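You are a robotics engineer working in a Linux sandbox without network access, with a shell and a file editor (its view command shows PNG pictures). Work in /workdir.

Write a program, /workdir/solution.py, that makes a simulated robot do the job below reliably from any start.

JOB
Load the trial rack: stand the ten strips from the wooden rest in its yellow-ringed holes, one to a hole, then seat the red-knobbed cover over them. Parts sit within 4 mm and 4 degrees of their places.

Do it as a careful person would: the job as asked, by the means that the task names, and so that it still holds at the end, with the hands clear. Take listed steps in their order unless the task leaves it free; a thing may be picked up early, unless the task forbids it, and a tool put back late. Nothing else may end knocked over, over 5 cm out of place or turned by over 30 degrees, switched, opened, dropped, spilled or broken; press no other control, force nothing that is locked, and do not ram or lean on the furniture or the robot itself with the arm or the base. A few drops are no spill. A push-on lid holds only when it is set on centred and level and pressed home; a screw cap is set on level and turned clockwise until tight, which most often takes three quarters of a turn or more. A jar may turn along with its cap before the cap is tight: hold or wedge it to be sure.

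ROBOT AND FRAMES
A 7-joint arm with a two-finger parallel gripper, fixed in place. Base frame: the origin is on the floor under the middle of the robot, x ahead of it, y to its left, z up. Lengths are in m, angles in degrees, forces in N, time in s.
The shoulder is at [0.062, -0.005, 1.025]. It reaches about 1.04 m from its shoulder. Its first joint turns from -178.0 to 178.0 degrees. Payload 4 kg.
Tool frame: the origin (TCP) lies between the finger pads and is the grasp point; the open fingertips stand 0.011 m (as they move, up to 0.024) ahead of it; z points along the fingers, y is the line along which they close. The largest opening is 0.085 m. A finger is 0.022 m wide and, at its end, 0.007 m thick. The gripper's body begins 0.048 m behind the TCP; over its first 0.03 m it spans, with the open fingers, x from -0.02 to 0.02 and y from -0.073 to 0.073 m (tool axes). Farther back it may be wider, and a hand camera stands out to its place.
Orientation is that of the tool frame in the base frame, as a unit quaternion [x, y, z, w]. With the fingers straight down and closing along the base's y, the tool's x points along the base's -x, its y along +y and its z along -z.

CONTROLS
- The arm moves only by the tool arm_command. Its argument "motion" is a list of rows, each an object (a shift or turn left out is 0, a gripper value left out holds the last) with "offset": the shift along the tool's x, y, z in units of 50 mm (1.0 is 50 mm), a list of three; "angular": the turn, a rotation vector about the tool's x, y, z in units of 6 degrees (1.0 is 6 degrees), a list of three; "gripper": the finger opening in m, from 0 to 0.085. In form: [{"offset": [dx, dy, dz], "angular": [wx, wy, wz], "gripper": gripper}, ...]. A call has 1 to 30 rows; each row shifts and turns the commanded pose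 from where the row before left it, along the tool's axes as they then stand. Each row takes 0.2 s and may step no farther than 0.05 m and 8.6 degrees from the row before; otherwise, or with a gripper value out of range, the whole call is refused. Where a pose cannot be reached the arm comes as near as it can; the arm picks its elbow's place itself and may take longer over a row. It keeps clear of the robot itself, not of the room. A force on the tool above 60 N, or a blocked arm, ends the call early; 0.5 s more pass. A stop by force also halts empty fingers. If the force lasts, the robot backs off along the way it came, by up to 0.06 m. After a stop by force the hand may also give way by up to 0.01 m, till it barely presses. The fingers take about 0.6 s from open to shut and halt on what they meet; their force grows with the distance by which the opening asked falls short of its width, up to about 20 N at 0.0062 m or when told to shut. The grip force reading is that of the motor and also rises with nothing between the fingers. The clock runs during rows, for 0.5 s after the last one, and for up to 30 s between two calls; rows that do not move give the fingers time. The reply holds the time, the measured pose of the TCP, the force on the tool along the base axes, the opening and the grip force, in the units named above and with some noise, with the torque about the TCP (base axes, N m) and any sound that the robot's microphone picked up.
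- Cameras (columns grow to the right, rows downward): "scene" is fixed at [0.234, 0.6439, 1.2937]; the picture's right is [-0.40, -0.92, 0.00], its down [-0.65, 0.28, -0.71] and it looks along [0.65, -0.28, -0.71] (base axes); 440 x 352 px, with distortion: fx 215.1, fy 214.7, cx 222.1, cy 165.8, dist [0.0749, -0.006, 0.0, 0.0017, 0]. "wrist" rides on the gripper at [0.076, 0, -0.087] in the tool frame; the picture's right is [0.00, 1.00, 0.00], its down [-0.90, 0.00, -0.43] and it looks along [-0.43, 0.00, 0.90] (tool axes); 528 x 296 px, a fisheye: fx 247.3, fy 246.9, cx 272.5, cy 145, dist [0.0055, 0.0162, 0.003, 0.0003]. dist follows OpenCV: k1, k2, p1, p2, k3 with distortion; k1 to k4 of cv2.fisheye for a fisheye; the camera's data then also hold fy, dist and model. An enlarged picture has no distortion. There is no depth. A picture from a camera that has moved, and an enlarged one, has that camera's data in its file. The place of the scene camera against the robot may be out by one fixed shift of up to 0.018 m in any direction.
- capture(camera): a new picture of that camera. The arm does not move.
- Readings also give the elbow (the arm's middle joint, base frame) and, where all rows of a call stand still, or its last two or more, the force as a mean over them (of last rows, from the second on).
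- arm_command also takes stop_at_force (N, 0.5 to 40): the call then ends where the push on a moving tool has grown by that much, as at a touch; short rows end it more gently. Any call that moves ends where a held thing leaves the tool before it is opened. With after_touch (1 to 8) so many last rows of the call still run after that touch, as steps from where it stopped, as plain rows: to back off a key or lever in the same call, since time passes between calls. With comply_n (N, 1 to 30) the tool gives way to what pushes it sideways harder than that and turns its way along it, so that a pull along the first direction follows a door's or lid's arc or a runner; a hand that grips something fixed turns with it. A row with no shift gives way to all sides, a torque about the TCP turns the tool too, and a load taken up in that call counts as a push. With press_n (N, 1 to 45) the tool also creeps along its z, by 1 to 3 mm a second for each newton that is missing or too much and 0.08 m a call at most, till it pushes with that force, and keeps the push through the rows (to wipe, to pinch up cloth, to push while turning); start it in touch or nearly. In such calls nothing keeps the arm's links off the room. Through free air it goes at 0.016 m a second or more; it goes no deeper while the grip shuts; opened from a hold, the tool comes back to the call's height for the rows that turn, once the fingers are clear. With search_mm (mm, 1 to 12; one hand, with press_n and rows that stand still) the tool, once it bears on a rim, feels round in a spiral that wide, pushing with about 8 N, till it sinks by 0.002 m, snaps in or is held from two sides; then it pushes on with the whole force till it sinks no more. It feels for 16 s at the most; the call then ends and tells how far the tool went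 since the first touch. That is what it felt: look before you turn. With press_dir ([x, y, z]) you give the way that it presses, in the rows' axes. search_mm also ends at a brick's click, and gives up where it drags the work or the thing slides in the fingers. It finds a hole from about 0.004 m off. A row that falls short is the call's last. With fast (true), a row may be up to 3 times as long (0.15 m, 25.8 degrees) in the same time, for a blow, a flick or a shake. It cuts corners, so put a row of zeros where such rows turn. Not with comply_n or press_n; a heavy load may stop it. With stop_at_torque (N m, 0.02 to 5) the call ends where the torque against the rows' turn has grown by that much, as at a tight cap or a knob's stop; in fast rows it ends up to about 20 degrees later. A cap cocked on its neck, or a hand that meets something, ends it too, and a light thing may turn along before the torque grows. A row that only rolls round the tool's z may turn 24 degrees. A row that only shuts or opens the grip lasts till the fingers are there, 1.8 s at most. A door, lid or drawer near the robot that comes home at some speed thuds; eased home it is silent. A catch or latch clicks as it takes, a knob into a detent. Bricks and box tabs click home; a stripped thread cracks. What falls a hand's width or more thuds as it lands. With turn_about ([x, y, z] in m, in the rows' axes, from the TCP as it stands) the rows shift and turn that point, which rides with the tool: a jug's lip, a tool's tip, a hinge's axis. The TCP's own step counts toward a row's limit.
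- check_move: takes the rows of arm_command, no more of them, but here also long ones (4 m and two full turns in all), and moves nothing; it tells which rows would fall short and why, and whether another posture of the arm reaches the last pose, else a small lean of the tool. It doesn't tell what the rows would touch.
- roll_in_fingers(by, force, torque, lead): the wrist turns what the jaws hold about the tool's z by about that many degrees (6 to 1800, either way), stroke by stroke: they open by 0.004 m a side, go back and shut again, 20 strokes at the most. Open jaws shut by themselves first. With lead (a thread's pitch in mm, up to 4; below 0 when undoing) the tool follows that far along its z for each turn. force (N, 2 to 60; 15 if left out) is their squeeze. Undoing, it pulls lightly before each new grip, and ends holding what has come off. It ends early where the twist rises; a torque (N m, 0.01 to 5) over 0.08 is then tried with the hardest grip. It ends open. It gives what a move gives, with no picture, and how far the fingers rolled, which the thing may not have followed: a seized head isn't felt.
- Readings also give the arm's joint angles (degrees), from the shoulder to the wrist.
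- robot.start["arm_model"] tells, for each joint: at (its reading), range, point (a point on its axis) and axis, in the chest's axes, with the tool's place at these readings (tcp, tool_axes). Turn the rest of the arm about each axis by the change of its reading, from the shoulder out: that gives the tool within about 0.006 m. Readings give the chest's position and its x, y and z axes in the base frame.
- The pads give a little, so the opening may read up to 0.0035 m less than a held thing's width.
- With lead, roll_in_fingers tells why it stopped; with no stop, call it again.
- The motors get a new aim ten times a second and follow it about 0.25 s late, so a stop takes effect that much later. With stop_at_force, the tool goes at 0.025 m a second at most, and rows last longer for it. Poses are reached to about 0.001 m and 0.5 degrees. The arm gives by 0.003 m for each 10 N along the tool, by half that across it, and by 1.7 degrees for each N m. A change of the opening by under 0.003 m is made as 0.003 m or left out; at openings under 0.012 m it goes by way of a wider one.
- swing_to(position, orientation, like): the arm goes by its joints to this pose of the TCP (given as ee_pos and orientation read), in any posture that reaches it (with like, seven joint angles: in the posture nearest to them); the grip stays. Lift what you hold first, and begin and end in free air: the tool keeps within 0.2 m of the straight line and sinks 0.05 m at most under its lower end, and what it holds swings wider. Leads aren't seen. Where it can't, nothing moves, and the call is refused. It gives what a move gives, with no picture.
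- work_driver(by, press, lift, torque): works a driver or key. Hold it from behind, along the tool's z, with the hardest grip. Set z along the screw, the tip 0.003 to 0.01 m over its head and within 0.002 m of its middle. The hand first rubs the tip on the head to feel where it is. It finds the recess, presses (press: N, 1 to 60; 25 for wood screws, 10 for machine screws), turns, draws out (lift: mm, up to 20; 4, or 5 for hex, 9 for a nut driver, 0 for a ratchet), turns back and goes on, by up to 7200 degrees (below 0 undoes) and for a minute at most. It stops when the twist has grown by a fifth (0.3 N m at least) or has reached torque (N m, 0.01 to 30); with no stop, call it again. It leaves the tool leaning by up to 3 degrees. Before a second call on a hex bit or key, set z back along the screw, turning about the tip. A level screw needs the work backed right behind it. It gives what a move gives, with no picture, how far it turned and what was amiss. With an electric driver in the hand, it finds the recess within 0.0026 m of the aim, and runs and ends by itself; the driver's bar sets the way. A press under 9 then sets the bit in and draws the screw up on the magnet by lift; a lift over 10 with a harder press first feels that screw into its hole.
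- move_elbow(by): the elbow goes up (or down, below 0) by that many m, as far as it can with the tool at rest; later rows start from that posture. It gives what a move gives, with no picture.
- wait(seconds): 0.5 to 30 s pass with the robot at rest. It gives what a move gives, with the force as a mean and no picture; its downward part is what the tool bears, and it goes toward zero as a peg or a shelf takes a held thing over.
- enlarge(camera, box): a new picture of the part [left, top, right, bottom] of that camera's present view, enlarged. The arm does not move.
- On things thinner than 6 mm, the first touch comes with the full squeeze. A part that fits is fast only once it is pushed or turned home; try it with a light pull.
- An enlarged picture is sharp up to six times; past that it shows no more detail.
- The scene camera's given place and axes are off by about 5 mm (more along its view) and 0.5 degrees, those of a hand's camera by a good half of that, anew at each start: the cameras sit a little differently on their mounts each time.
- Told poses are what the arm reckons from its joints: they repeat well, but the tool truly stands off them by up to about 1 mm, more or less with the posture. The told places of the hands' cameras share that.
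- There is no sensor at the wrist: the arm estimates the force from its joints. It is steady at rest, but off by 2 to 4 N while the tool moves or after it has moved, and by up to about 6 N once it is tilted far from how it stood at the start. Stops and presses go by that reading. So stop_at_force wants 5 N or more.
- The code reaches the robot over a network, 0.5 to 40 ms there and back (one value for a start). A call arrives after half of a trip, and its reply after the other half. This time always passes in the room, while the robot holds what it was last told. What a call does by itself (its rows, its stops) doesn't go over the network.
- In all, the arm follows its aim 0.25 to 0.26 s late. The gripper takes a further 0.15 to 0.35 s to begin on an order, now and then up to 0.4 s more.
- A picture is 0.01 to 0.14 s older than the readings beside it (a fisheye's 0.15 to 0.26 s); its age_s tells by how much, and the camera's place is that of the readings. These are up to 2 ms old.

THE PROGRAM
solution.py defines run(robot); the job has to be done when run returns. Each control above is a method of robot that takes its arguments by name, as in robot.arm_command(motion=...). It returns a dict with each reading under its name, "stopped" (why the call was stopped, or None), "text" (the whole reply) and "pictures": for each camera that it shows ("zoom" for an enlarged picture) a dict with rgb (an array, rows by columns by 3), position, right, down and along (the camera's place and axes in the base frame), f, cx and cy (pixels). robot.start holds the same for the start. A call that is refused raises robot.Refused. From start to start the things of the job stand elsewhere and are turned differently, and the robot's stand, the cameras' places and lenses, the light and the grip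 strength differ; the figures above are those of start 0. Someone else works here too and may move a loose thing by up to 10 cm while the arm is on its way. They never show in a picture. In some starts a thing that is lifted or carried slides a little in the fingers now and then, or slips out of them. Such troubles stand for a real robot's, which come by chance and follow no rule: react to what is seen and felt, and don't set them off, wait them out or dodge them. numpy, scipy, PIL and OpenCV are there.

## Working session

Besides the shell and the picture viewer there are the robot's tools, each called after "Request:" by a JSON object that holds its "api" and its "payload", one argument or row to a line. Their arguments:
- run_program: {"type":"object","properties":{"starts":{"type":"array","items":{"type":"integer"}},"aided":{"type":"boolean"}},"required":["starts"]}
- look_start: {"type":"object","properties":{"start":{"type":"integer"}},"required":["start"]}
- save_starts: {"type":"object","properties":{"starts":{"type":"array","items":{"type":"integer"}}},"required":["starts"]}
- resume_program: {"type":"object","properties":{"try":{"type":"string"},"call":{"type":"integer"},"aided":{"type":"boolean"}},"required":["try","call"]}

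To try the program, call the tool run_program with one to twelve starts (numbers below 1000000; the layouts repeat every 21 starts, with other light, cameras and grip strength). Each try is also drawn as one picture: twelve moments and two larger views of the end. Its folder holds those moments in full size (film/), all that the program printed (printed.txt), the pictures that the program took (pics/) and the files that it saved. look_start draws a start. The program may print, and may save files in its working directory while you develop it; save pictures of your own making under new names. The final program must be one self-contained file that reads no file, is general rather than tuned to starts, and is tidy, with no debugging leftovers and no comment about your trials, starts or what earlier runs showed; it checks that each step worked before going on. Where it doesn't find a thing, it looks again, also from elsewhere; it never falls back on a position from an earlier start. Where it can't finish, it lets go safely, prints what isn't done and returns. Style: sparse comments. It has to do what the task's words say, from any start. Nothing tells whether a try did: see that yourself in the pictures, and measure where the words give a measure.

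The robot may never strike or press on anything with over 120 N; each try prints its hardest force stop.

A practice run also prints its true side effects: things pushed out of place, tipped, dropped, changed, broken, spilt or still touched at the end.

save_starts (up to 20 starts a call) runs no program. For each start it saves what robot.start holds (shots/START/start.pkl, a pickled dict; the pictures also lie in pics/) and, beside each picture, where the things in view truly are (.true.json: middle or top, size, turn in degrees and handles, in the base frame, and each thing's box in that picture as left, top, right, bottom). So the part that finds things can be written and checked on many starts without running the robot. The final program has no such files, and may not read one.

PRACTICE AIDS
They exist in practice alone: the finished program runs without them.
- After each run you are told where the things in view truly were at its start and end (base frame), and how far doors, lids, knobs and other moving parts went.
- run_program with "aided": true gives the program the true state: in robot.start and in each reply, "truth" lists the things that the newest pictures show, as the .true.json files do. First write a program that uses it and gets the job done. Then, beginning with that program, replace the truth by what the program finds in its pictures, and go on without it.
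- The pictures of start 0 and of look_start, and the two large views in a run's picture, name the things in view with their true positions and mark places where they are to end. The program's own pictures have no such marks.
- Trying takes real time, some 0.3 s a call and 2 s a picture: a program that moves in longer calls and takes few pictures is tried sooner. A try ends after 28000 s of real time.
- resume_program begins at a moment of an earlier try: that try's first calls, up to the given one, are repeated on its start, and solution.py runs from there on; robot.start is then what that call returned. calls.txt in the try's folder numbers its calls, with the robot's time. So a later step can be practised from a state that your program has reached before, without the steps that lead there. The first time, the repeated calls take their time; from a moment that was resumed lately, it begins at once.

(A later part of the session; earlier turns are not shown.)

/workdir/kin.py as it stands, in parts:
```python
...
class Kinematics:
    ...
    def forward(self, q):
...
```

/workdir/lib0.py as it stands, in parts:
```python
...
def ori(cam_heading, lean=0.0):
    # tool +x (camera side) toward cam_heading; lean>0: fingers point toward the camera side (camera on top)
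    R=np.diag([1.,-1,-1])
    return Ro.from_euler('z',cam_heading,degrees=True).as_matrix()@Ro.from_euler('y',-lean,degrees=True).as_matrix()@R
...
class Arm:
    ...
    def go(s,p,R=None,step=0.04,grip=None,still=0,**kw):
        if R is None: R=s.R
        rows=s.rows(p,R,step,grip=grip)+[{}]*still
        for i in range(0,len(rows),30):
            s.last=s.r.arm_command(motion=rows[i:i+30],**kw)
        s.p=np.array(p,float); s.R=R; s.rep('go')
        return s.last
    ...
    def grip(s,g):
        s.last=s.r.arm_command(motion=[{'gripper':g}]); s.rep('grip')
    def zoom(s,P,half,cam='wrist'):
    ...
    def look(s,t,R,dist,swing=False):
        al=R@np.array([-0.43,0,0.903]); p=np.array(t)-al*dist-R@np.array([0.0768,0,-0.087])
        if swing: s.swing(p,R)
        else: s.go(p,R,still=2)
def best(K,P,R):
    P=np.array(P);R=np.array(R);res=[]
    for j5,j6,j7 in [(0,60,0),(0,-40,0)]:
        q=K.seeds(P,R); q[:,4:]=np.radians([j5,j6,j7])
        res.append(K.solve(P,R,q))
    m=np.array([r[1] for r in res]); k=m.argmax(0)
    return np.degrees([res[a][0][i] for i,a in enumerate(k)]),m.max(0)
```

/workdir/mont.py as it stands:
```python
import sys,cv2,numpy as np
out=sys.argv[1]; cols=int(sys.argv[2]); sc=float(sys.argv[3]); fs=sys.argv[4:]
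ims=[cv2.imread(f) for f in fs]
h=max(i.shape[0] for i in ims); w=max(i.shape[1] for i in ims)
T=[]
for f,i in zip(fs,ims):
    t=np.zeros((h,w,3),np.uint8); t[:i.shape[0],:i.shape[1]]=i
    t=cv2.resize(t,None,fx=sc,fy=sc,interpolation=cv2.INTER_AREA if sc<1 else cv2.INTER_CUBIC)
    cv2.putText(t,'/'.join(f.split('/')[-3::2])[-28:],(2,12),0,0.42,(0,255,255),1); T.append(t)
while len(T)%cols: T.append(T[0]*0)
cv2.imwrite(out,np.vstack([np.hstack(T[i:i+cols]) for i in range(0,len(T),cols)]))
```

Request:
{"api": "run_program", "payload": {
  "starts": [22],
  "aided": true
}}

```text
start 22: the program crashed; ended at 17 s after 8 calls; force stops 0; side effects: trial is still touched; picture: runs/008_start22/film.png
truly, at the start (base frame, m): trial rack middle [0.692, 0.111, 0.775], turned 102.0 degrees; test strip middle [0.66, -0.056, 0.779], turned -6.0 degrees; test strip middle [0.654, -0.083, 0.779], turned -9.0 degrees; test strip middle [0.648, -0.11, 0.779], turned -9.0 degrees; test strip middle [0.646, -0.138, 0.779], turned -11.0 degrees; test strip middle [0.64, -0.166, 0.779], turned -5.0 degrees; trial cover middle [0.606, 0.369, 0.782], turned 98.0 degrees; flask cup middle [0.82, 0.425, 0.982], turned 90.0 degrees
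truly, at the end (base frame, m): trial rack middle [0.692, 0.111, 0.775], turned 102.0 degrees; test strip middle [0.66, -0.056, 0.779], turned -5.0 degrees; test strip middle [0.654, -0.083, 0.779], turned -9.0 degrees; test strip middle [0.648, -0.11, 0.779], turned -9.0 degrees; test strip middle [0.646, -0.138, 0.779], turned -11.0 degrees; test strip middle [0.64, -0.166, 0.779], turned -5.0 degrees; test strip middle [0.758, -0.069, 0.779], turned -9.0 degrees; test strip middle [0.753, -0.097, 0.779], turned -5.0 degrees; test strip middle [0.752, -0.125, 0.779], turned -6.0 degrees; test strip middle [0.745, -0.152, 0.779], turned -8.0 degrees; test strip middle [0.743, -0.18, 0.779], turned -11.0 degrees; trial cover middle [0.606, 0.369, 0.782], turned 98.0 degrees; wooden rest middle [0.7, -0.118, 0.764], turned -98.0 degrees; top-up tub middle [0.88, 0.2, 0.775], turned 88.0 degrees; digital scale middle [0.98, 0.0, 0.759], turned 90.0 degrees; spare strip middle [0.915, 0.186, 0.755], turned 87.0 degrees
swing [0.5  0.12 1.09] err [-0.4 -0.2  0.5] [0.21 0.11 0.04] None 7.9 [18.2, -0.2, 1.7, 106.3, 3.1, 43.9, -6.3] F [-2.9, 0.0, 2.3] gap 0.0853 0.0
===== 0 45 4 6 [0.66, -0.056, 0.779]
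swing [ 0.623  -0.0521  0.8977] err [ 0.1  0.  -0.3] [-0.04 -0.03 -0.19] None 11.8 [-4.2, 28.4, 1.1, 123.9, -1.0, -17.3, 0.1] F [-1.9, 0.1, 2.2] gap 0.0853 0.1
grip [ 0.623  -0.0521  0.8977] err [-0.   0.1 -0.1] [-0.04 -0.03 -0.19] None 13.5 [-4.2, 28.4, 1.1, 123.9, -1.0, -17.3, 0.1] F [-2.4, 0.0, 2.2] gap 0.0141 0.1
go [ 0.623  -0.0521  0.8377] err [-0.1 -0.1  0.1] [-0.04  0.12 -0.18] None 14.5 [-5.8, 37.7, -1.1, 125.8, -2.7, -28.7, 2.2] F [-1.4, 0.4, 3.8] gap 0.0141 0.1
go [ 0.623  -0.0521  0.7977] err [-0.   0.1 -0.1] [-0.04 -0.03 -0.19] None 16.0 [-5.8, 44.3, -1.2, 126.0, -2.3, -35.4, 1.9] F [-1.4, 1.0, 4.3] gap 0.0141 0.1
grip [ 0.623  -0.0521  0.7977] err [-0.1  0.1 -0.1] [-0.04 -0.03 -0.19] None 17.2 [-5.8, 44.3, -1.2, 126.0, -2.3, -35.3, 1.9] F [-1.5, 0.8, 4.4] gap 0.0053 31.7
Traceback (most recent call last):
  File "solution.py", line 136, in run
    show(a.zoom(sc,65),'closed')
    ~~~~^^^^^^^^^^^^^^^^^^^^^^^^
  File "solution.py", line 125, in show
    print(tag,r['clock'],len(S),S[0]['centre'],S[0]['yaw'],S[0]['tilt'],S[0]['foot_top_z'],'others off',[(t['centre'],t['tilt']) for t in S[1:] if t['tilt']>0 or t['centre'][2]!=0.779])
              ~^^^^^^^^^
KeyError: 'clock'
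```

```bash
cd /workdir; sed -i "s/print(tag,r\['clock'\],/print(tag,/" solution.py
```

```text
(no output)
```

Request:
{"api": "run_program", "payload": {
  "starts": [22],
  "aided": true
}}

```text
start 22: the program ran to its end; ended at 86 s after 64 calls; force stops 0; side effects: none; picture: runs/009_start22/film.png
truly, at the start (base frame, m): trial rack middle [0.692, 0.111, 0.775], turned 102.0 degrees; test strip middle [0.66, -0.056, 0.779], turned -6.0 degrees; test strip middle [0.654, -0.083, 0.779], turned -9.0 degrees; test strip middle [0.648, -0.11, 0.779], turned -9.0 degrees; test strip middle [0.646, -0.138, 0.779], turned -11.0 degrees; test strip middle [0.64, -0.166, 0.779], turned -5.0 degrees; trial cover middle [0.606, 0.369, 0.782], turned 98.0 degrees; flask cup middle [0.82, 0.425, 0.982], turned 90.0 degrees
truly, at the end (base frame, m): trial rack middle [0.692, 0.111, 0.775], turned 102.0 degrees; test strip middle [0.66, -0.056, 0.779], turned -6.0 degrees; test strip middle [0.654, -0.083, 0.779], turned -9.0 degrees; test strip middle [0.646, -0.138, 0.779], turned -11.0 degrees; test strip middle [0.758, -0.069, 0.779], turned -9.0 degrees; test strip middle [0.752, -0.097, 0.779], turned -5.0 degrees; test strip middle [0.752, -0.125, 0.779], turned -6.0 degrees; test strip middle [0.745, -0.152, 0.779], turned -8.0 degrees; test strip middle [0.743, -0.18, 0.779], turned -11.0 degrees; trial cover middle [0.606, 0.369, 0.782], turned 98.0 degrees; wooden rest middle [0.7, -0.118, 0.764], turned -98.0 degrees; digital scale middle [0.98, 0.0, 0.759], turned 90.0 degrees; heaped strip middle [0.831, -0.432, 0.751], turned -120.0 degrees; heaped strip middle [0.968, -0.34, 0.755], turned 146.0 degrees;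 heaped strip middle [0.842, -0.447, 0.752], turned 150.0 degrees; heaped strip middle [0.768, -0.473, 0.754], turned 88.0 degrees

grip [ 0.7179 -0.0939  0.7987] err [ 0.1  0.1 -0.9] [ 0.14  0.22 -0.1 ] None 60.9 [-11.0, 48.8, -1.6, 106.9, 7.8, -20.8, -2.9] F [-1.9, -0.5, 3.0] gap 0.0053 31.8
closed 10 [0.753, -0.097, 0.779] -5.0 0 [0.778, 0.78] others off []
go [ 0.7179 -0.0939  0.8187] err [-0.7 -0.4 -0.9] [0.09 0.07 0.  ] None 62.0 [-11.4, 46.2, -2.1, 107.0, 8.1, -18.2, -3.1] F [-2.1, 0.2, 0.6] gap 0.0053 31.3
lifted 10 [0.752, -0.098, 0.799] -5.0 0 [0.798, 0.8] others off []
waited 10 [0.752, -0.097, 0.799] -5.0 0 [0.798, 0.8] others off []
go [ 0.7179 -0.0939  0.7987] err [-0.4 -0.2 -1. ] [ 0.13  0.07 -0.11] None 69.2 [-11.0, 48.7, -1.6, 107.0, 7.8, -20.9, -2.9] F [-0.7, -0.7, 4.4] gap 0.0053 31.2
grip [ 0.7179 -0.0939  0.7987] err [-0.5 -0.2 -1.1] [ 0.13  0.07 -0.11] None 70.4 [-11.0, 48.7, -1.6, 107.0, 7.8, -20.8, -2.9] F [-1.1, -0.8, 3.8] gap 0.0141 0.1
go [ 0.7179 -0.0939  0.8387] err [-0.4 -0.8 -0.8] [ 0.13  0.07 -0.11] None 71.5 [-11.9, 43.7, -2.7, 106.7, 8.4, -15.4, -3.2] F [-1.5, 0.9, 1.5] gap 0.0141 0.0
back 10 [0.752, -0.097, 0.779] -5.0 0 [0.778, 0.78] others off []
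===== 8 55 4 9 [0.745, -0.152, 0.779]
go [ 0.7041 -0.1462  0.8328] err [-0.9  0.1 -1.3] [-0.04 -0.06 -0.13] None 72.6 [-16.9, 47.6, -1.4, 114.3, 9.8, -36.8, -2.3] F [-2.8, -0.2, 3.6] gap 0.0141 0.1
go [ 0.7041 -0.1462  0.7928] err [-0.2 -0.6 -1.1] [-0.04 -0.06 -0.13] None 74.1 [-16.6, 53.4, -0.9, 113.6, 9.3, -41.9, -1.5] F [-0.7, 0.6, 5.0] gap 0.0141 0.0
grip [ 0.7041 -0.1462  0.7928] err [-0.2 -0.6 -1.1] [-0.04 -0.06 -0.13] None 75.3 [-16.6, 53.4, -0.9, 113.6, 9.3, -41.9, -1.5] F [-0.8, 0.4, 5.1] gap 0.0053 31.3
closed 10 [0.745, -0.152, 0.779] -7.0 0 [0.778, 0.78] others off []
go [ 0.7041 -0.1462  0.8128] err [-0.6 -0.2 -1.6] [ 0.12 -0.07 -0.18] None 76.5 [-16.8, 50.6, -1.2, 114.0, 9.6, -39.5, -1.9] F [-3.0, 0.3, 2.4] gap 0.0053 31.1
lifted 10 [0.745, -0.152, 0.798] -7.0 0 [0.797, 0.799] others off []
waited 10 [0.745, -0.152, 0.799] -8.0 0 [0.798, 0.8] others off []
go [ 0.7041 -0.1462  0.7928] err [ 0.1 -0.5 -1.1] [-0.04 -0.06 -0.13] None 83.6 [-16.6, 53.4, -0.9, 113.5, 9.3, -41.9, -1.5] F [-0.9, 0.5, 4.9] gap 0.0053 31.5
grip [ 0.7041 -0.1462  0.7928] err [ 0.1 -0.5 -1. ] [-0.04 -0.06 -0.13] None 85.2 [-16.6, 53.4, -0.9, 113.5, 9.3, -41.9, -1.5] F [-0.8, 0.5, 4.9] gap 0.0141 0.1
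go [ 0.7041 -0.1462  0.8328] err [-0.3 -0.3 -1.4] [ 0.12 -0.07 -0.18] None 86.4 [-17.0, 47.7, -1.5, 114.2, 9.8, -36.8, -2.2] F [-0.8, 0.5, 2.6] gap 0.0141 0.0
back 10 [0.745, -0.152, 0.779] -8.0 0 [0.778, 0.78] others off []
```

```bash
cd /workdir; d=$(ls -d runs/* | tail -1); grep -vE "^(go|swing)" $d/printed.txt | cut -c1-200 | sed 's/.*F \[/F [/'; ls $d/pics | grep png | wc -l
```

```text
===== 0 45 4 6 [0.66, -0.056, 0.779]
F [-2.2, 0.5, 3.2] gap 0.0141 0.0
F [-1.2, 0.5, 4.3] gap 0.0053 31.0
closed 10 [0.66, -0.056, 0.779] -5.0 0 [0.778, 0.78] others off []
lifted 10 [0.66, -0.055, 0.799] -5.0 0 [0.798, 0.8] others off []
waited 10 [0.659, -0.056, 0.799] -6.0 0 [0.798, 0.8] others off []
F [-1.9, 0.9, 3.6] gap 0.0141 0.0
back 10 [0.66, -0.056, 0.779] -6.0 0 [0.778, 0.78] others off []
===== 2 45 2 9 [0.648, -0.11, 0.779]
F [-1.4, 1.0, 3.5] gap 0.0053 31.6
closed 10 [0.648, -0.11, 0.779] -9.0 0 [0.778, 0.78] others off []
lifted 10 [0.648, -0.11, 0.799] -9.0 0 [0.798, 0.8] others off []
waited 10 [0.648, -0.11, 0.799] -9.0 0 [0.798, 0.8] others off []
F [-1.5, 0.5, 4.7] gap 0.0141 0.2
back 10 [0.648, -0.11, 0.779] -9.0 0 [0.778, 0.78] others off []
===== 4 35 3 6 [0.64, -0.166, 0.779]
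F [-1.3, 1.7, 4.0] gap 0.0053 31.4
closed 10 [0.64, -0.166, 0.779] -5.0 0 [0.778, 0.78] others off []
lifted 10 [0.64, -0.166, 0.799] -5.0 0 [0.798, 0.8] others off []
waited 10 [0.639, -0.166, 0.799] -5.0 0 [0.798, 0.8] others off []
F [-1.1, 0.2, 1.8] gap 0.0141 0.1
back 10 [0.64, -0.166, 0.779] -5.0 0 [0.778, 0.78] others off []
===== 6 45 6 5 [0.753, -0.097, 0.779]
F [-1.9, -0.5, 3.0] gap 0.0053 31.8
closed 10 [0.753, -0.097, 0.779] -5.0 0 [0.778, 0.78] others off []
lifted 10 [0.752, -0.098, 0.799] -5.0 0 [0.798, 0.8] others off []
waited 10 [0.752, -0.097, 0.799] -5.0 0 [0.798, 0.8] others off []
F [-1.1, -0.8, 3.8] gap 0.0141 0.1
back 10 [0.752, -0.097, 0.779] -5.0 0 [0.778, 0.78] others off []
===== 8 55 4 9 [0.745, -0.152, 0.779]
F [-0.8, 0.4, 5.1] gap 0.0053 31.3
closed 10 [0.745, -0.152, 0.779] -7.0 0 [0.778, 0.78] others off []
lifted 10 [0.745, -0.152, 0.798] -7.0 0 [0.797, 0.799] others off []
waited 10 [0.745, -0.152, 0.799] -8.0 0 [0.798, 0.8] others off []
F [-0.8, 0.5, 4.9] gap 0.0141 0.1
back 10 [0.745, -0.152, 0.779] -8.0 0 [0.778, 0.78] others off []
23
```

```bash
cd /workdir; cat lib0.py kin.py > solution.py; cat >> solution.py <<'E'
import json
def run(robot):
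    a=Arm(robot); K=Kinematics(robot.start); cnt=[0]
    def swing(p,R):
        q,m=best(K,[p],[R])
        q0=np.array(a.last['joint angles']); P=K.forward(np.radians(np.linspace(q0,q[0],15)))[0]
        print('   path min z',P[:,2].min().round(3),'max dev',np.linalg.norm(P-np.linspace(P[0],P[-1],15),axis=1).max().round(3))
        a.swing(p,R,like=list(map(float,q[0])))
    def show(r,tag):
        S=[t for t in r['truth'] if t['name']=='test strip']
        z=r['pictures']['zoom']; cnt[0]+=1; nm=f'z{cnt[0]:03d}_{tag}'
        cv2.imwrite(nm+'.png',z['rgb'][...,::-1]); json.dump({k:np.array(v).tolist() for k,v in z.items() if k!='rgb'},open(nm+'.json','w'))
        print(nm,len(S),[(t['centre'],t['yaw'],t['tilt'],t['foot_top_z']) for t in S if t['tilt']>0 or t['centre'][2]!=0.779])
    swing(np.array([0.5,0.12,1.09]),ori(12,30))
    r=robot.capture(camera='wrist')
    T=r['truth']
    rack=[t for t in T if t['name']=='trial rack'][0]
    strips=[t for t in T if t['name']=='test strip']
    Rr=Ro.from_euler('z',rack['yaw'],degrees=True).as_matrix(); c=np.array(rack['centre'])+[0,0,0.025]
    holes=[c+Rr@[0.00325+(i-2)*0.026,r*0.0393,0] for r in (1,0) for i in range(5)]
    mid=np.mean(holes,0)
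    hd=-100; fw=-np.array([np.cos(np.radians(hd)),np.sin(np.radians(hd)),0])
    holes.sort(key=lambda p:-p@fw)
    for k,(s,hole) in enumerate(zip(strips,holes)):
        if k not in (0,1,5,6): continue
        mu={0:45,1:45,5:45,6:35,9:45}[k]
        print('=====',k,hole)
        R=ori(s['yaw'],mu); d=np.array([np.cos(np.radians(s['yaw'])),np.sin(np.radians(s['yaw'])),0])
        sc=np.array(s['centre']); p=sc-d*(0.032-0.003)-[0,0,0.007]-R@[-0.011,0,0.024]
        swing(p+[0,0,0.12],R); a.grip(0.014)
        a.go(p+[0,0,0.03],still=1)
        show(a.zoom(sc,65),'hover')
        a.go(p,step=0.01); a.grip(0.0)
        tip=R.T@(sc+d*0.032-p); ax=R.T@d
        a.go(p+[0,0,0.12],step=0.03)
        show(a.zoom(a.p+R@(tip-0.03*ax),65),'lifted')
        R=ori(hd,-(90-mu))
        p=hole-R@tip
        swing(p+[0,0,0.06],R)
        a.go(p+[0,0,0.008],step=0.02,still=1)
        show(a.zoom(hole+[0,0,0.02],65),'over')
        a.go(p-[0,0,0.008],step=0.005,stop_at_force=12)
        show(a.zoom(hole+[0,0,0.01],65),'entered')
        low=(p+R@[0.011,0,0.024])[2]-0.8025
        print('depth',low)
        a.go(p-[0,0,low],step=0.005,stop_at_force=12)
        show(a.zoom(hole+[0,0,0.01],65),'in')
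        a.grip(0.012)
        a.go(a.p+[0,0,0.04],step=0.01,still=2)
        show(a.zoom(hole+[0,0,0.01],65),'placed')
        a.go(a.p+[0,0,0.06])
    a.grip(0.085)
    R=ori(12,25)
    swing(mid-R@np.array([-0.43,0,0.903])*0.22-R@np.array([0.0768,0,-0.087]),R); a.go(a.p,still=1); show(a.zoom(mid,90),'top')
E
```

```text
(no output)
```

Request:
{"api": "run_program", "payload": {
  "starts": [22],
  "aided": true
}}

```text
start 22: the program ran to its end; ended at 121 s after 82 calls; force stops 0; side effects: none; picture: runs/010_start22/film.png
truly, at the start (base frame, m): trial rack middle [0.692, 0.111, 0.775], turned 102.0 degrees; test strip middle [0.66, -0.056, 0.779], turned -6.0 degrees; test strip middle [0.654, -0.083, 0.779], turned -9.0 degrees; test strip middle [0.648, -0.11, 0.779], turned -9.0 degrees; test strip middle [0.646, -0.138, 0.779], turned -11.0 degrees; test strip middle [0.64, -0.166, 0.779], turned -5.0 degrees; trial cover middle [0.606, 0.369, 0.782], turned 98.0 degrees; flask cup middle [0.82, 0.425, 0.982], turned 90.0 degrees
truly, at the end (base frame, m): trial rack middle [0.692, 0.111, 0.775], turned 102.0 degrees; test strip middle [0.681, 0.163, 0.789], turned -22.0 degrees; test strip middle [0.642, 0.156, 0.789], turned -22.0 degrees; test strip middle [0.648, -0.11, 0.779], turned -9.0 degrees; test strip middle [0.646, -0.138, 0.779], turned -11.0 degrees; test strip middle [0.64, -0.166, 0.779], turned -5.0 degrees; test strip middle [0.653, 0.105, 0.789], turned -100.0 degrees; test strip middle [0.696, 0.088, 0.789], turned -100.0 degrees; test strip middle [0.752, -0.125, 0.779], turned -6.0 degrees; test strip middle [0.745, -0.152, 0.779], turned -8.0 degrees; test strip middle [0.743, -0.18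, 0.779], turned -11.0 degrees; trial cover middle [0.606, 0.369, 0.782], turned 98.0 degrees; wooden rest middle [0.7, -0.118, 0.764], turned -98.0 degrees; spare strip middle [0.866, 0.206, 0.755], turned 90.0 degrees; top-up tub middle [0.88, 0.2, 0.775], turned 88.0 degrees; spare strip middle [0.876, 0.208, 0.755], turned 93.0 degrees
4, -52.9, 72.6, -57.8] F [-1.9, -1.5, 0.8] gap 0.0053 31.6
z021_over 10 [([0.681, 0.163, 0.789], -29.0, 90, [0.757, 0.821]), ([0.642, 0.156, 0.789], -29.0, 90, [0.757, 0.821]), ([0.653, 0.105, 0.789], 80.0, 90, [0.757, 0.821]), ([0.696, 0.088, 0.838], -79.0, 90, [0.806, 0.87])]
go [0.6934 0.0701 0.8578] err [ 0.1 -0.5 -0.1] [-0.12 -0.01  0.12] None 107.9 [-19.8, 61.5, -5.8, 66.6, -53.1, 71.7, -56.5] F [-0.9, -0.9, 0.3] gap 0.0053 31.3
z022_entered 10 [([0.681, 0.163, 0.789], -29.0, 90, [0.757, 0.821]), ([0.642, 0.156, 0.789], -29.0, 90, [0.757, 0.821]), ([0.653, 0.105, 0.789], 80.0, 90, [0.757, 0.821]), ([0.696, 0.088, 0.822], -87.0, 90, [0.79, 0.854])]
depth 0.04047865502564241
go [0.6934 0.0701 0.8253] err [ 0.3 -0.3  0. ] [-0.01 -0.12  0.16] None 109.9 [-19.9, 64.5, -6.0, 66.5, -53.5, 69.9, -53.9] F [-1.1, -2.7, 1.2] gap 0.0053 31.6
z023_in 10 [([0.681, 0.163, 0.789], -29.0, 90, [0.757, 0.821]), ([0.642, 0.156, 0.789], -29.0, 90, [0.757, 0.821]), ([0.653, 0.105, 0.789], 80.0, 90, [0.757, 0.821]), ([0.696, 0.088, 0.79], -92.0, 90, [0.758, 0.822])]
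grip [0.6934 0.0701 0.8253] err [ 0.2 -0.3  0.1] [-0.12 -0.01  0.12] None 111.4 [-19.9, 64.5, -6.0, 66.5, -53.5, 69.9, -54.0] F [-0.9, -2.8, 1.2] gap 0.012 0.1
go [0.6934 0.0701 0.8653] err [ 0.4  0.  -0.5] [-0.12 -0.01  0.12] None 113.4 [-19.8, 60.8, -5.8, 66.5, -52.9, 72.0, -57.1] F [-1.6, -3.0, -0.2] gap 0.012 0.0
z024_placed 10 [([0.681, 0.163, 0.789], -22.0, 90, [0.757, 0.821]), ([0.642, 0.156, 0.789], -22.0, 90, [0.757, 0.821]), ([0.653, 0.105, 0.789], -100.0, 90, [0.757, 0.821]), ([0.696, 0.088, 0.789], -100.0, 90, [0.757, 0.821])]
go [0.6934 0.0701 0.9253] err [-0.4  0.1  0.2] [-0.04  0.06  0.08] None 114.4 [-19.6, 55.6, -5.5, 65.3, -52.1, 75.7, -62.5] F [-1.1, -4.4, -1.3] gap 0.012 0.0
grip [0.6934 0.0701 0.9253] err [-0.2  0.2  0.3] [-0.15 -0.05  0.05] None 115.9 [-19.6, 55.7, -5.6, 65.2, -52.1, 75.8, -62.5] F [-0.4, -4.3, -0.7] gap 0.0853 0.0
   path min z 0.869 max dev 0.051
swing [0.6417 0.1036 0.9087] err [-0.1  0.4 -0.3] [ 0.15 -0.01  0.04] None 120.0 [8.8, 30.8, -0.8, 98.0, -1.9, 26.2, 4.0] F [-0.8, -2.7, 0.4] gap 0.0853 0.1
go [0.6417 0.1036 0.9087] err [ 0.1  0.2 -0.5] [ 0.25 -0.11  0.18] None 120.9 [8.8, 30.9, -0.8, 98.0, -1.9, 26.3, 4.0] F [-0.8, -2.6, 0.5] gap 0.0853 0.0
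z025_top 10 [([0.681, 0.163, 0.789], -22.0, 90, [0.757, 0.821]), ([0.642, 0.156, 0.789], -22.0, 90, [0.757, 0.821]), ([0.653, 0.105, 0.789], -100.0, 90, [0.757, 0.821]), ([0.696, 0.088, 0.789], -100.0, 90, [0.757, 0.821])]
```

```bash
cd /workdir; d=$(ls -d runs/* | tail -1); grep -E "^(z0|=|depth|   path)|stopped" $d/printed.txt | cut -c1-330; ls $d | head -8; python3 mont.py m1.png 4 0.75 $d/z00[3-6]*.png $d/z02[1-5]*.png
```

```text
   path min z 1.012 max dev 0.014
===== 0 [0.6805 0.165  0.8   ]
   path min z 0.917 max dev 0.036
z001_hover 10 []
z002_lifted 10 [([0.66, -0.056, 0.899], -6.0, 0, [0.898, 0.901])]
   path min z 0.86 max dev 0.076
z003_over 10 [([0.68, 0.164, 0.839], -72.0, 89, [0.806, 0.871])]
z004_entered 10 [([0.68, 0.164, 0.823], -70.0, 89, [0.791, 0.855])]
depth 0.04294365081389606
z005_in 10 [([0.68, 0.164, 0.789], -72.0, 89, [0.757, 0.821])]
z006_placed 10 [([0.681, 0.163, 0.789], -100.0, 90, [0.757, 0.821])]
===== 1 [0.6421 0.1569 0.8   ]
   path min z 0.86 max dev 0.073
z007_hover 10 [([0.681, 0.163, 0.789], -100.0, 90, [0.757, 0.821])]
z008_lifted 10 [([0.681, 0.163, 0.789], -100.0, 90, [0.757, 0.821]), ([0.654, -0.083, 0.899], -8.0, 0, [0.898, 0.9])]
   path min z 0.858 max dev 0.078
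z009_over 10 [([0.681, 0.163, 0.789], -100.0, 90, [0.757, 0.821]), ([0.642, 0.156, 0.839], -51.0, 90, [0.807, 0.871])]
z010_entered 10 [([0.681, 0.163, 0.789], -100.0, 90, [0.757, 0.821]), ([0.642, 0.156, 0.823], -51.0, 90, [0.791, 0.855])]
depth 0.04294365081389606
z011_in 10 [([0.681, 0.163, 0.789], -28.0, 90, [0.757, 0.821]), ([0.642, 0.157, 0.789], -52.0, 90, [0.757, 0.821])]
z012_placed 10 [([0.681, 0.163, 0.789], -47.0, 90, [0.757, 0.821]), ([0.642, 0.156, 0.789], -47.0, 90, [0.757, 0.821])]
===== 5 [0.6529 0.106  0.8   ]
   path min z 0.861 max dev 0.067
z013_hover 10 [([0.681, 0.163, 0.789], -47.0, 90, [0.757, 0.821]), ([0.642, 0.156, 0.789], -47.0, 90, [0.757, 0.821])]
z014_lifted 10 [([0.681, 0.163, 0.789], -47.0, 90, [0.757, 0.821]), ([0.642, 0.156, 0.789], -47.0, 90, [0.757, 0.821]), ([0.758, -0.069, 0.899], -8.0, 0, [0.898, 0.9])]
   path min z 0.859 max dev 0.07
z015_over 10 [([0.681, 0.163, 0.789], -47.0, 90, [0.757, 0.821]), ([0.642, 0.156, 0.789], -47.0, 90, [0.757, 0.821]), ([0.652, 0.106, 0.839], -97.0, 90, [0.807, 0.871])]
z016_entered 10 [([0.681, 0.163, 0.789], 2.0, 90, [0.757, 0.821]), ([0.642, 0.156, 0.789], 2.0, 90, [0.757, 0.821]), ([0.652, 0.105, 0.823], -81.0, 90, [0.791, 0.855])]
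depth 0.04294365081389606
z017_in 10 [([0.681, 0.163, 0.789], 7.0, 90, [0.757, 0.821]), ([0.642, 0.156, 0.789], 7.0, 90, [0.757, 0.821]), ([0.653, 0.106, 0.789], -67.0, 90, [0.757, 0.821])]
z018_placed 10 [([0.681, 0.163, 0.789], -29.0, 90, [0.757, 0.821]), ([0.642, 0.156, 0.789], -29.0, 90, [0.757, 0.821]), ([0.653, 0.105, 0.789], 80.0, 90, [0.757, 0.821])]
===== 6 [0.6967 0.0887 0.8   ]
   path min z 0.876 max dev 0.052
z019_hover 10 [([0.681, 0.163, 0.789], -29.0, 90, [0.757, 0.821]), ([0.642, 0.156, 0.789], -29.0, 90, [0.757, 0.821]), ([0.653, 0.105, 0.789], 80.0, 90, [0.757, 0.821])]
z020_lifted 10 [([0.681, 0.163, 0.789], -29.0, 90, [0.757, 0.821]), ([0.642, 0.156, 0.789], -29.0, 90, [0.757, 0.821]), ([0.653, 0.105, 0.789], 80.0, 90, [0.757, 0.821]), ([0.753, -0.097, 0.899], -4.0, 0, [0.898, 0.9])]
   path min z 0.862 max dev 0.064
z021_over 10 [([0.681, 0.163, 0.789], -29.0, 90, [0.757, 0.821]), ([0.642, 0.156, 0.789], -29.0, 90, [0.757, 0.821]), ([0.653, 0.105, 0.789], 80.0, 90, [0.757, 0.821]), ([0.696, 0.088, 0.838], -79.0, 90, [0.806, 0.87])]
z022_entered 10 [([0.681, 0.163, 0.789], -29.0, 90, [0.757, 0.821]), ([0.642, 0.156, 0.789], -29.0, 90, [0.757, 0.821]), ([0.653, 0.105, 0.789], 80.0, 90, [0.757, 0.821]), ([0.696, 0.088, 0.822], -87.0, 90, [0.79, 0.854])]
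depth 0.04047865502564241
z023_in 10 [([0.681, 0.163, 0.789], -29.0, 90, [0.757, 0.821]), ([0.642, 0.156, 0.789], -29.0, 90, [0.757, 0.821]), ([0.653, 0.105, 0.789], 80.0, 90, [0.757, 0.821]), ([0.696, 0.088, 0.79], -92.0, 90, [0.758, 0.822])]
z024_placed 10 [([0.681, 0.163, 0.789], -22.0, 90, [0.757, 0.821]), ([0.642, 0.156, 0.789], -22.0, 90, [0.757, 0.821]), ([0.653, 0.105, 0.789], -100.0, 90, [0.757, 0.821]), ([0.696, 0.088, 0.789], -100.0, 90, [0.757, 0.821])]
   path min z 0.869 max dev 0.051
z025_top 10 [([0.681, 0.163, 0.789], -22.0, 90, [0.757, 0.821]), ([0.642, 0.156, 0.789], -22.0, 90, [0.757, 0.821]), ([0.653, 0.105, 0.789], -100.0, 90, [0.757, 0.821]), ([0.696, 0.088, 0.789], -100.0, 90, [0.757, 0.821])]
calls.txt
film
film.png
pics
printed.txt
solution.py
z001_hover.json
z001_hover.png
```

View /workdir/m1.png

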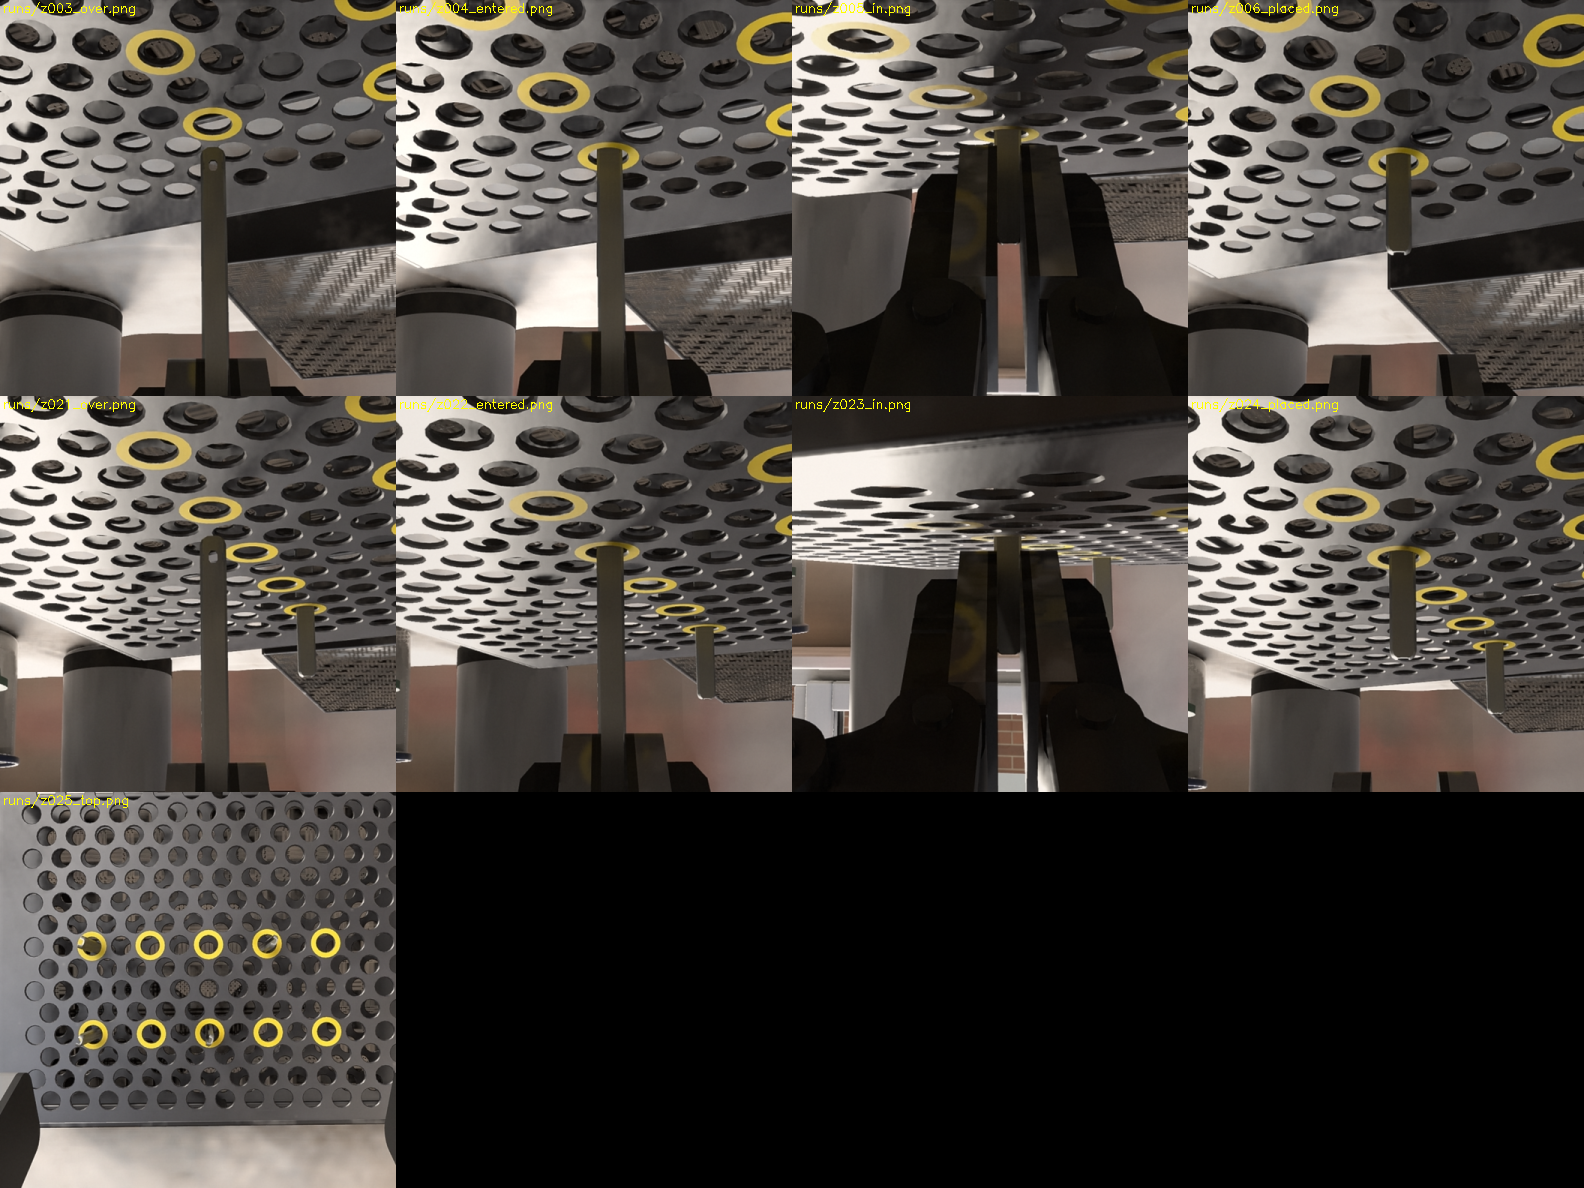

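```bash
cd /workdir; cat lib0.py kin.py > solution.py; cat >> solution.py <<'E'
import json
def run(robot):
    print(robot.start.keys())
    S=dict(robot.start); S.update(robot.wait(seconds=0.5)); S['pictures']=robot.capture(camera='wrist')['pictures']; robot.start=S
    a=Arm(robot); cnt=[0]
    def show(r,tag):
        z=r['pictures'].get('zoom') or r['pictures']['wrist']; cnt[0]+=1; nm=f'z{cnt[0]:03d}_{tag}'
        cv2.imwrite(nm+'.png',z['rgb'][...,::-1]); json.dump({k:np.array(v).tolist() for k,v in z.items() if k!='rgb'},open(nm+'.json','w'))
        print(nm,[(t['name'],t['centre'],t['yaw'],t['tilt'],t['foot_top_z']) for t in r['truth'] if t['name'].startswith('trial')])
    knob=np.array([0.606,0.3695,0.815]); rack=np.array([0.692,0.111,0.8])
    a.go(a.p+[0,0,0.06])
    a.look(knob,ori(8,25),0.26); show(a.zoom(knob,125),'above')
    R=ori(8,15); p=knob-[0,0,0.019]-R@[0,0,0.022]
    a.go(p+[0,0,0.05],R,grip=0.045,still=2); show(robot.capture(camera='wrist'),'hover')
    a.go(p,step=0.01,stop_at_force=12); a.grip(0); show(robot.capture(camera='wrist'),'held')
    a.go(p+[0,0,0.11],step=0.015,still=3); show(robot.capture(camera='wrist'),'lifted')
    R2=ori(12,15); p2=rack+[0,0,0.015+0.11-0.019]-R2@[0,0,0.022]
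    a.go(p2,R2,step=0.02,still=3); show(robot.capture(camera='wrist'),'over')
    a.go(p2-[0,0,0.052],step=0.01,still=3); show(robot.capture(camera='wrist'),'near')
    for k in range(8):
        a.go(a.p-[0,0,0.005],step=0.005,stop_at_force=12,still=3)
        if a.last['stopped']: break
    show(robot.capture(camera='wrist'),'down')
    a.grip(0.045); a.go(a.p+[0,0,0.06],still=2)
    a.look(rack+[0,0,0.05],ori(12,25),0.26); show(a.zoom(rack+[0,0,0.05],125),'above')
    a.look(rack+[0,0,0.02],ori(-90,-35),0.3); show(a.zoom(rack+[0,0,0.0],100),'side')
E

```

```text
(no output)
```

Request:
{"api": "resume_program", "payload": {
  "try": "010_start22",
  "call": 82,
  "aided": true
}}

```text
start 22: the program ran to its end; ended at 161 s after 31 calls; force stops 0; side effects: none; picture: runs/011_start22/film.png
truly, at the start (base frame, m): trial rack middle [0.692, 0.111, 0.775], turned 102.0 degrees; test strip middle [0.66, -0.056, 0.779], turned -6.0 degrees; test strip middle [0.654, -0.083, 0.779], turned -9.0 degrees; test strip middle [0.648, -0.11, 0.779], turned -9.0 degrees; test strip middle [0.646, -0.138, 0.779], turned -11.0 degrees; test strip middle [0.64, -0.166, 0.779], turned -5.0 degrees; trial cover middle [0.606, 0.369, 0.782], turned 98.0 degrees; flask cup middle [0.82, 0.425, 0.982], turned 90.0 degrees
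truly, at the end (base frame, m): trial rack middle [0.692, 0.111, 0.775], turned 102.0 degrees; test strip middle [0.681, 0.163, 0.789], turned -125.0 degrees; test strip middle [0.642, 0.156, 0.789], turned -125.0 degrees; test strip middle [0.648, -0.11, 0.779], turned -9.0 degrees; test strip middle [0.646, -0.138, 0.779], turned -11.0 degrees; test strip middle [0.64, -0.166, 0.779], turned -5.0 degrees; test strip middle [0.653, 0.105, 0.789], turned 80.0 degrees; test strip middle [0.696, 0.088, 0.789], turned -125.0 degrees; test strip middle [0.752, -0.125, 0.779], turned -6.0 degrees; test strip middle [0.745, -0.152, 0.779], turned -8.0 degrees; trial cover middle [0.694, 0.111, 0.824], turned 101.0 degrees; wooden rest middle [0.7, -0.118, 0.764], turned -98.0 degrees; digital scale middle [0.98, 0.0, 0.759], turned 90.0 degrees; top-up tub middle [0.88, 0.2, 0.775], turned 88.0 degrees; spare strip middle [0.866, 0.206, 0.755], turned 90.0 degrees; spare strip middle [0.886, 0.192, 0.755], turned 92.0 degrees
] [-0.41 -0.02 -0.1 ] None 139.8 [9.5, 42.7, -0.4, 77.7, 0.1, 44.5, 2.1] F [-2.2, -0.3, 1.4] gap 0.0239 33.6
z006_near [('trial rack', [0.692, 0.111, 0.775], 102.0, 0, [0.75, 0.8]), ('trial cover', [0.693, 0.111, 0.841], 101.0, 0, [0.808, 0.875])]
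go [0.6864 0.1098 0.8703] err [ 0.3 -0.   0.5] [-0.41 -0.02 -0.1 ] None 141.3 [9.4, 43.0, -0.5, 78.2, 0.1, 43.8, 2.2] F [-1.7, -0.5, 1.3] gap 0.0239 34.0
go [0.6864 0.1098 0.8653] err [ 0.6 -0.   1.1] [-0.41 -0.02 -0.1 ] None 142.9 [9.4, 43.4, -0.5, 78.4, 0.1, 43.2, 2.2] F [-0.6, -0.2, 1.0] gap 0.0239 34.0
go [0.6864 0.1098 0.8603] err [1.1 0.1 1. ] [-0.41 -0.02 -0.1 ] None 144.4 [9.4, 43.8, -0.5, 78.6, 0.1, 42.6, 2.2] F [-1.0, -0.4, 0.3] gap 0.0239 33.8
go [0.6864 0.1098 0.8553] err [1.2 0.1 3.6] [-0.21  0.12  0.05] None 146.0 [9.3, 44.0, -0.6, 78.8, 0.0, 42.1, 2.3] F [-1.2, -1.4, 4.9] gap 0.0239 33.8
go [0.6876 0.1099 0.8539] err [0. 0. 5.] [-0.02  0.35 -0.13] None 147.5 [9.3, 43.9, -0.6, 79.0, 0.1, 41.7, 2.3] F [-3.1, -1.5, 11.2] gap 0.0239 33.5
go [0.6876 0.1099 0.8539] err [0.1 0.  4.8] [-0.02  0.23 -0.  ] None 149.0 [9.3, 43.8, -0.6, 79.4, 0.1, 41.1, 2.3] F [-7.0, -2.1, 18.2] gap 0.0239 33.7
go [0.6877 0.1099 0.8537] err [0.  0.  4.8] [-0.04  0.34 -0.  ] None 150.6 [9.2, 43.7, -0.6, 79.7, 0.1, 40.6, 2.3] F [-9.7, -2.7, 24.9] gap 0.0239 33.8
go [0.6877 0.1099 0.8535] err [0.5 0.1 3.7] [0.1  0.12 0.01] None 152.1 [9.2, 43.8, -0.7, 79.9, 0.0, 40.2, 2.4] F [-10.9, -1.7, 27.8] gap 0.0239 33.4
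z007_down [('trial rack', [0.692, 0.111, 0.775], 102.0, 0, [0.75, 0.8]), ('trial cover', [0.694, 0.111, 0.824], 101.0, 0, [0.792, 0.857])]
grip [0.6882 0.11   0.8572] err [0.  0.6 0. ] [ 0.01 -0.11  0.  ] None 154.2 [9.2, 43.7, -0.7, 79.9, 0.0, 40.3, 2.4] F [-1.3, 0.1, 1.2] gap 0.0447 0.0
go [0.6882 0.11   0.9172] err [ -0.4  -0.4 -20.5] [-0.34 -0.97 -0.15] None 155.5 [9.5, 41.3, -0.4, 76.3, 0.3, 47.2, 2.1] F [-2.6, 0.9, -0.5] gap 0.0447 0.1
go [0.6619 0.1046 0.9987] err [-0.1 -0.2 -0.9] [ 0.15 -0.01  0.04] None 157.1 [7.7, 27.0, -1.9, 85.8, -0.8, 42.3, 3.2] F [-2.4, -0.9, 1.2] gap 0.0447 0.0
z008_above [('trial rack', [0.692, 0.111, 0.775], 102.0, 0, [0.75, 0.8]), ('trial cover', [0.694, 0.111, 0.824], 101.0, 0, [0.792, 0.857])]
go [ 0.692  -0.0372  0.9407] err [ 0.5  0.3 -0.4] [-0.1   0.03 -0.05] None 161.1 [-16.9, 58.4, 6.4, 41.1, -38.0, 94.3, -67.3] F [0.3, -0.4, 1.6] gap 0.0447 0.0
z009_side [('trial rack', [0.692, 0.111, 0.775], 102.0, 0, [0.75, 0.8]), ('trial cover', [0.694, 0.111, 0.824], 101.0, 0, [0.792, 0.857])]
```

```bash
cd /workdir; d=$(ls -d runs/* | tail -1); cut -c1-330 $d/printed.txt | sed -E 's/\[(-?[0-9.]+, ){6}-?[0-9.]+\]//' ; python3 mont.py m1.png 3 1 $d/z*.png
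```

```text
dict_keys(['stopped', 'text', 'clock', 'ee_pos', 'orientation', 'wrist_force', 'ft_torque', 'finger_gap', 'gripper_force', 'joint angles', 'elbow', 'chest position', 'chest axes', '2.67 times; it has an f, cx and cy of its own', 'truth', 'pictures', 'arm_model'])
go [0.6417 0.1038 0.9684] err [-0.5  0.   0.3] [-0.11 -0.01 -0.02] None 123.0  F [-1.7, -1.2, 0.9] gap 0.0853 0.1
go [0.5756 0.3652 0.9637] err [-1.   0.1 -0.8] [-0.23  0.24 -0.16] None 125.3  F [-1.1, -1.2, 1.7] gap 0.0853 0.1
z001_above [('trial rack', [0.692, 0.111, 0.775], 102.0, 0, [0.75, 0.8]), ('trial cover', [0.606, 0.369, 0.782], 98.0, 0, [0.75, 0.815])]
go [0.6004 0.3687 0.8673] err [-0.1 -0.6 -1.7] [-0.13  0.19 -0.11] None 126.9  F [-1.7, 0.3, 0.6] gap 0.0451 0.1
z002_hover [('trial rack', [0.692, 0.111, 0.775], 102.0, 0, [0.75, 0.8]), ('trial cover', [0.606, 0.369, 0.782], 98.0, 0, [0.75, 0.815])]
go [0.6004 0.3687 0.8173] err [-0.3 -0.2 -1.3] [-0.13  0.19 -0.11] None 129.5  F [-1.0, 0.3, 2.2] gap 0.0451 0.1
grip [0.6004 0.3687 0.8173] err [-0.4 -0.3 -0.3] [-0.13  0.19 -0.11] None 130.6  F [-1.9, -0.4, 4.1] gap 0.0239 33.5
z003_held [('trial rack', [0.692, 0.111, 0.775], 102.0, 0, [0.75, 0.8]), ('trial cover', [0.606, 0.369, 0.782], 97.0, 0, [0.75, 0.815])]
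go [0.6004 0.3687 0.9273] err [-0.2  0.5 -1.2] [-0.13  0.19 -0.11] None 133.4  F [-1.4, -0.1, -1.6] gap 0.0239 34.2
z004_lifted [('trial rack', [0.692, 0.111, 0.775], 102.0, 0, [0.75, 0.8]), ('trial cover', [0.606, 0.369, 0.892], 97.0, 0, [0.859, 0.924])]
go [0.6864 0.1098 0.9273] err [0.3 0.5 1.4] [-0.41 -0.02 -0.1 ] None 137.4  F [-2.7, -0.3, -0.6] gap 0.0239 33.5
z005_over [('trial rack', [0.692, 0.111, 0.775], 102.0, 0, [0.75, 0.8]), ('trial cover', [0.692, 0.111, 0.894], 101.0, 0, [0.861, 0.927])]
go [0.6864 0.1098 0.8753] err [0.5 0.3 0.3] [-0.41 -0.02 -0.1 ] None 139.8  F [-2.2, -0.3, 1.4] gap 0.0239 33.6
z006_near [('trial rack', [0.692, 0.111, 0.775], 102.0, 0, [0.75, 0.8]), ('trial cover', [0.693, 0.111, 0.841], 101.0, 0, [0.808, 0.875])]
go [0.6864 0.1098 0.8703] err [ 0.3 -0.   0.5] [-0.41 -0.02 -0.1 ] None 141.3  F [-1.7, -0.5, 1.3] gap 0.0239 34.0
go [0.6864 0.1098 0.8653] err [ 0.6 -0.   1.1] [-0.41 -0.02 -0.1 ] None 142.9  F [-0.6, -0.2, 1.0] gap 0.0239 34.0
go [0.6864 0.1098 0.8603] err [1.1 0.1 1. ] [-0.41 -0.02 -0.1 ] None 144.4  F [-1.0, -0.4, 0.3] gap 0.0239 33.8
go [0.6864 0.1098 0.8553] err [1.2 0.1 3.6] [-0.21  0.12  0.05] None 146.0  F [-1.2, -1.4, 4.9] gap 0.0239 33.8
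go [0.6876 0.1099 0.8539] err [0. 0. 5.] [-0.02  0.35 -0.13] None 147.5  F [-3.1, -1.5, 11.2] gap 0.0239 33.5
go [0.6876 0.1099 0.8539] err [0.1 0.  4.8] [-0.02  0.23 -0.  ] None 149.0  F [-7.0, -2.1, 18.2] gap 0.0239 33.7
go [0.6877 0.1099 0.8537] err [0.  0.  4.8] [-0.04  0.34 -0.  ] None 150.6  F [-9.7, -2.7, 24.9] gap 0.0239 33.8
go [0.6877 0.1099 0.8535] err [0.5 0.1 3.7] [0.1  0.12 0.01] None 152.1  F [-10.9, -1.7, 27.8] gap 0.0239 33.4
z007_down [('trial rack', [0.692, 0.111, 0.775], 102.0, 0, [0.75, 0.8]), ('trial cover', [0.694, 0.111, 0.824], 101.0, 0, [0.792, 0.857])]
grip [0.6882 0.11   0.8572] err [0.  0.6 0. ] [ 0.01 -0.11  0.  ] None 154.2  F [-1.3, 0.1, 1.2] gap 0.0447 0.0
go [0.6882 0.11   0.9172] err [ -0.4  -0.4 -20.5] [-0.34 -0.97 -0.15] None 155.5  F [-2.6, 0.9, -0.5] gap 0.0447 0.1
go [0.6619 0.1046 0.9987] err [-0.1 -0.2 -0.9] [ 0.15 -0.01  0.04] None 157.1  F [-2.4, -0.9, 1.2] gap 0.0447 0.0
z008_above [('trial rack', [0.692, 0.111, 0.775], 102.0, 0, [0.75, 0.8]), ('trial cover', [0.694, 0.111, 0.824], 101.0, 0, [0.792, 0.857])]
go [ 0.692  -0.0372  0.9407] err [ 0.5  0.3 -0.4] [-0.1   0.03 -0.05] None 161.1  F [0.3, -0.4, 1.6] gap 0.0447 0.0
z009_side [('trial rack', [0.692, 0.111, 0.775], 102.0, 0, [0.75, 0.8]), ('trial cover', [0.694, 0.111, 0.824], 101.0, 0, [0.792, 0.857])]
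```

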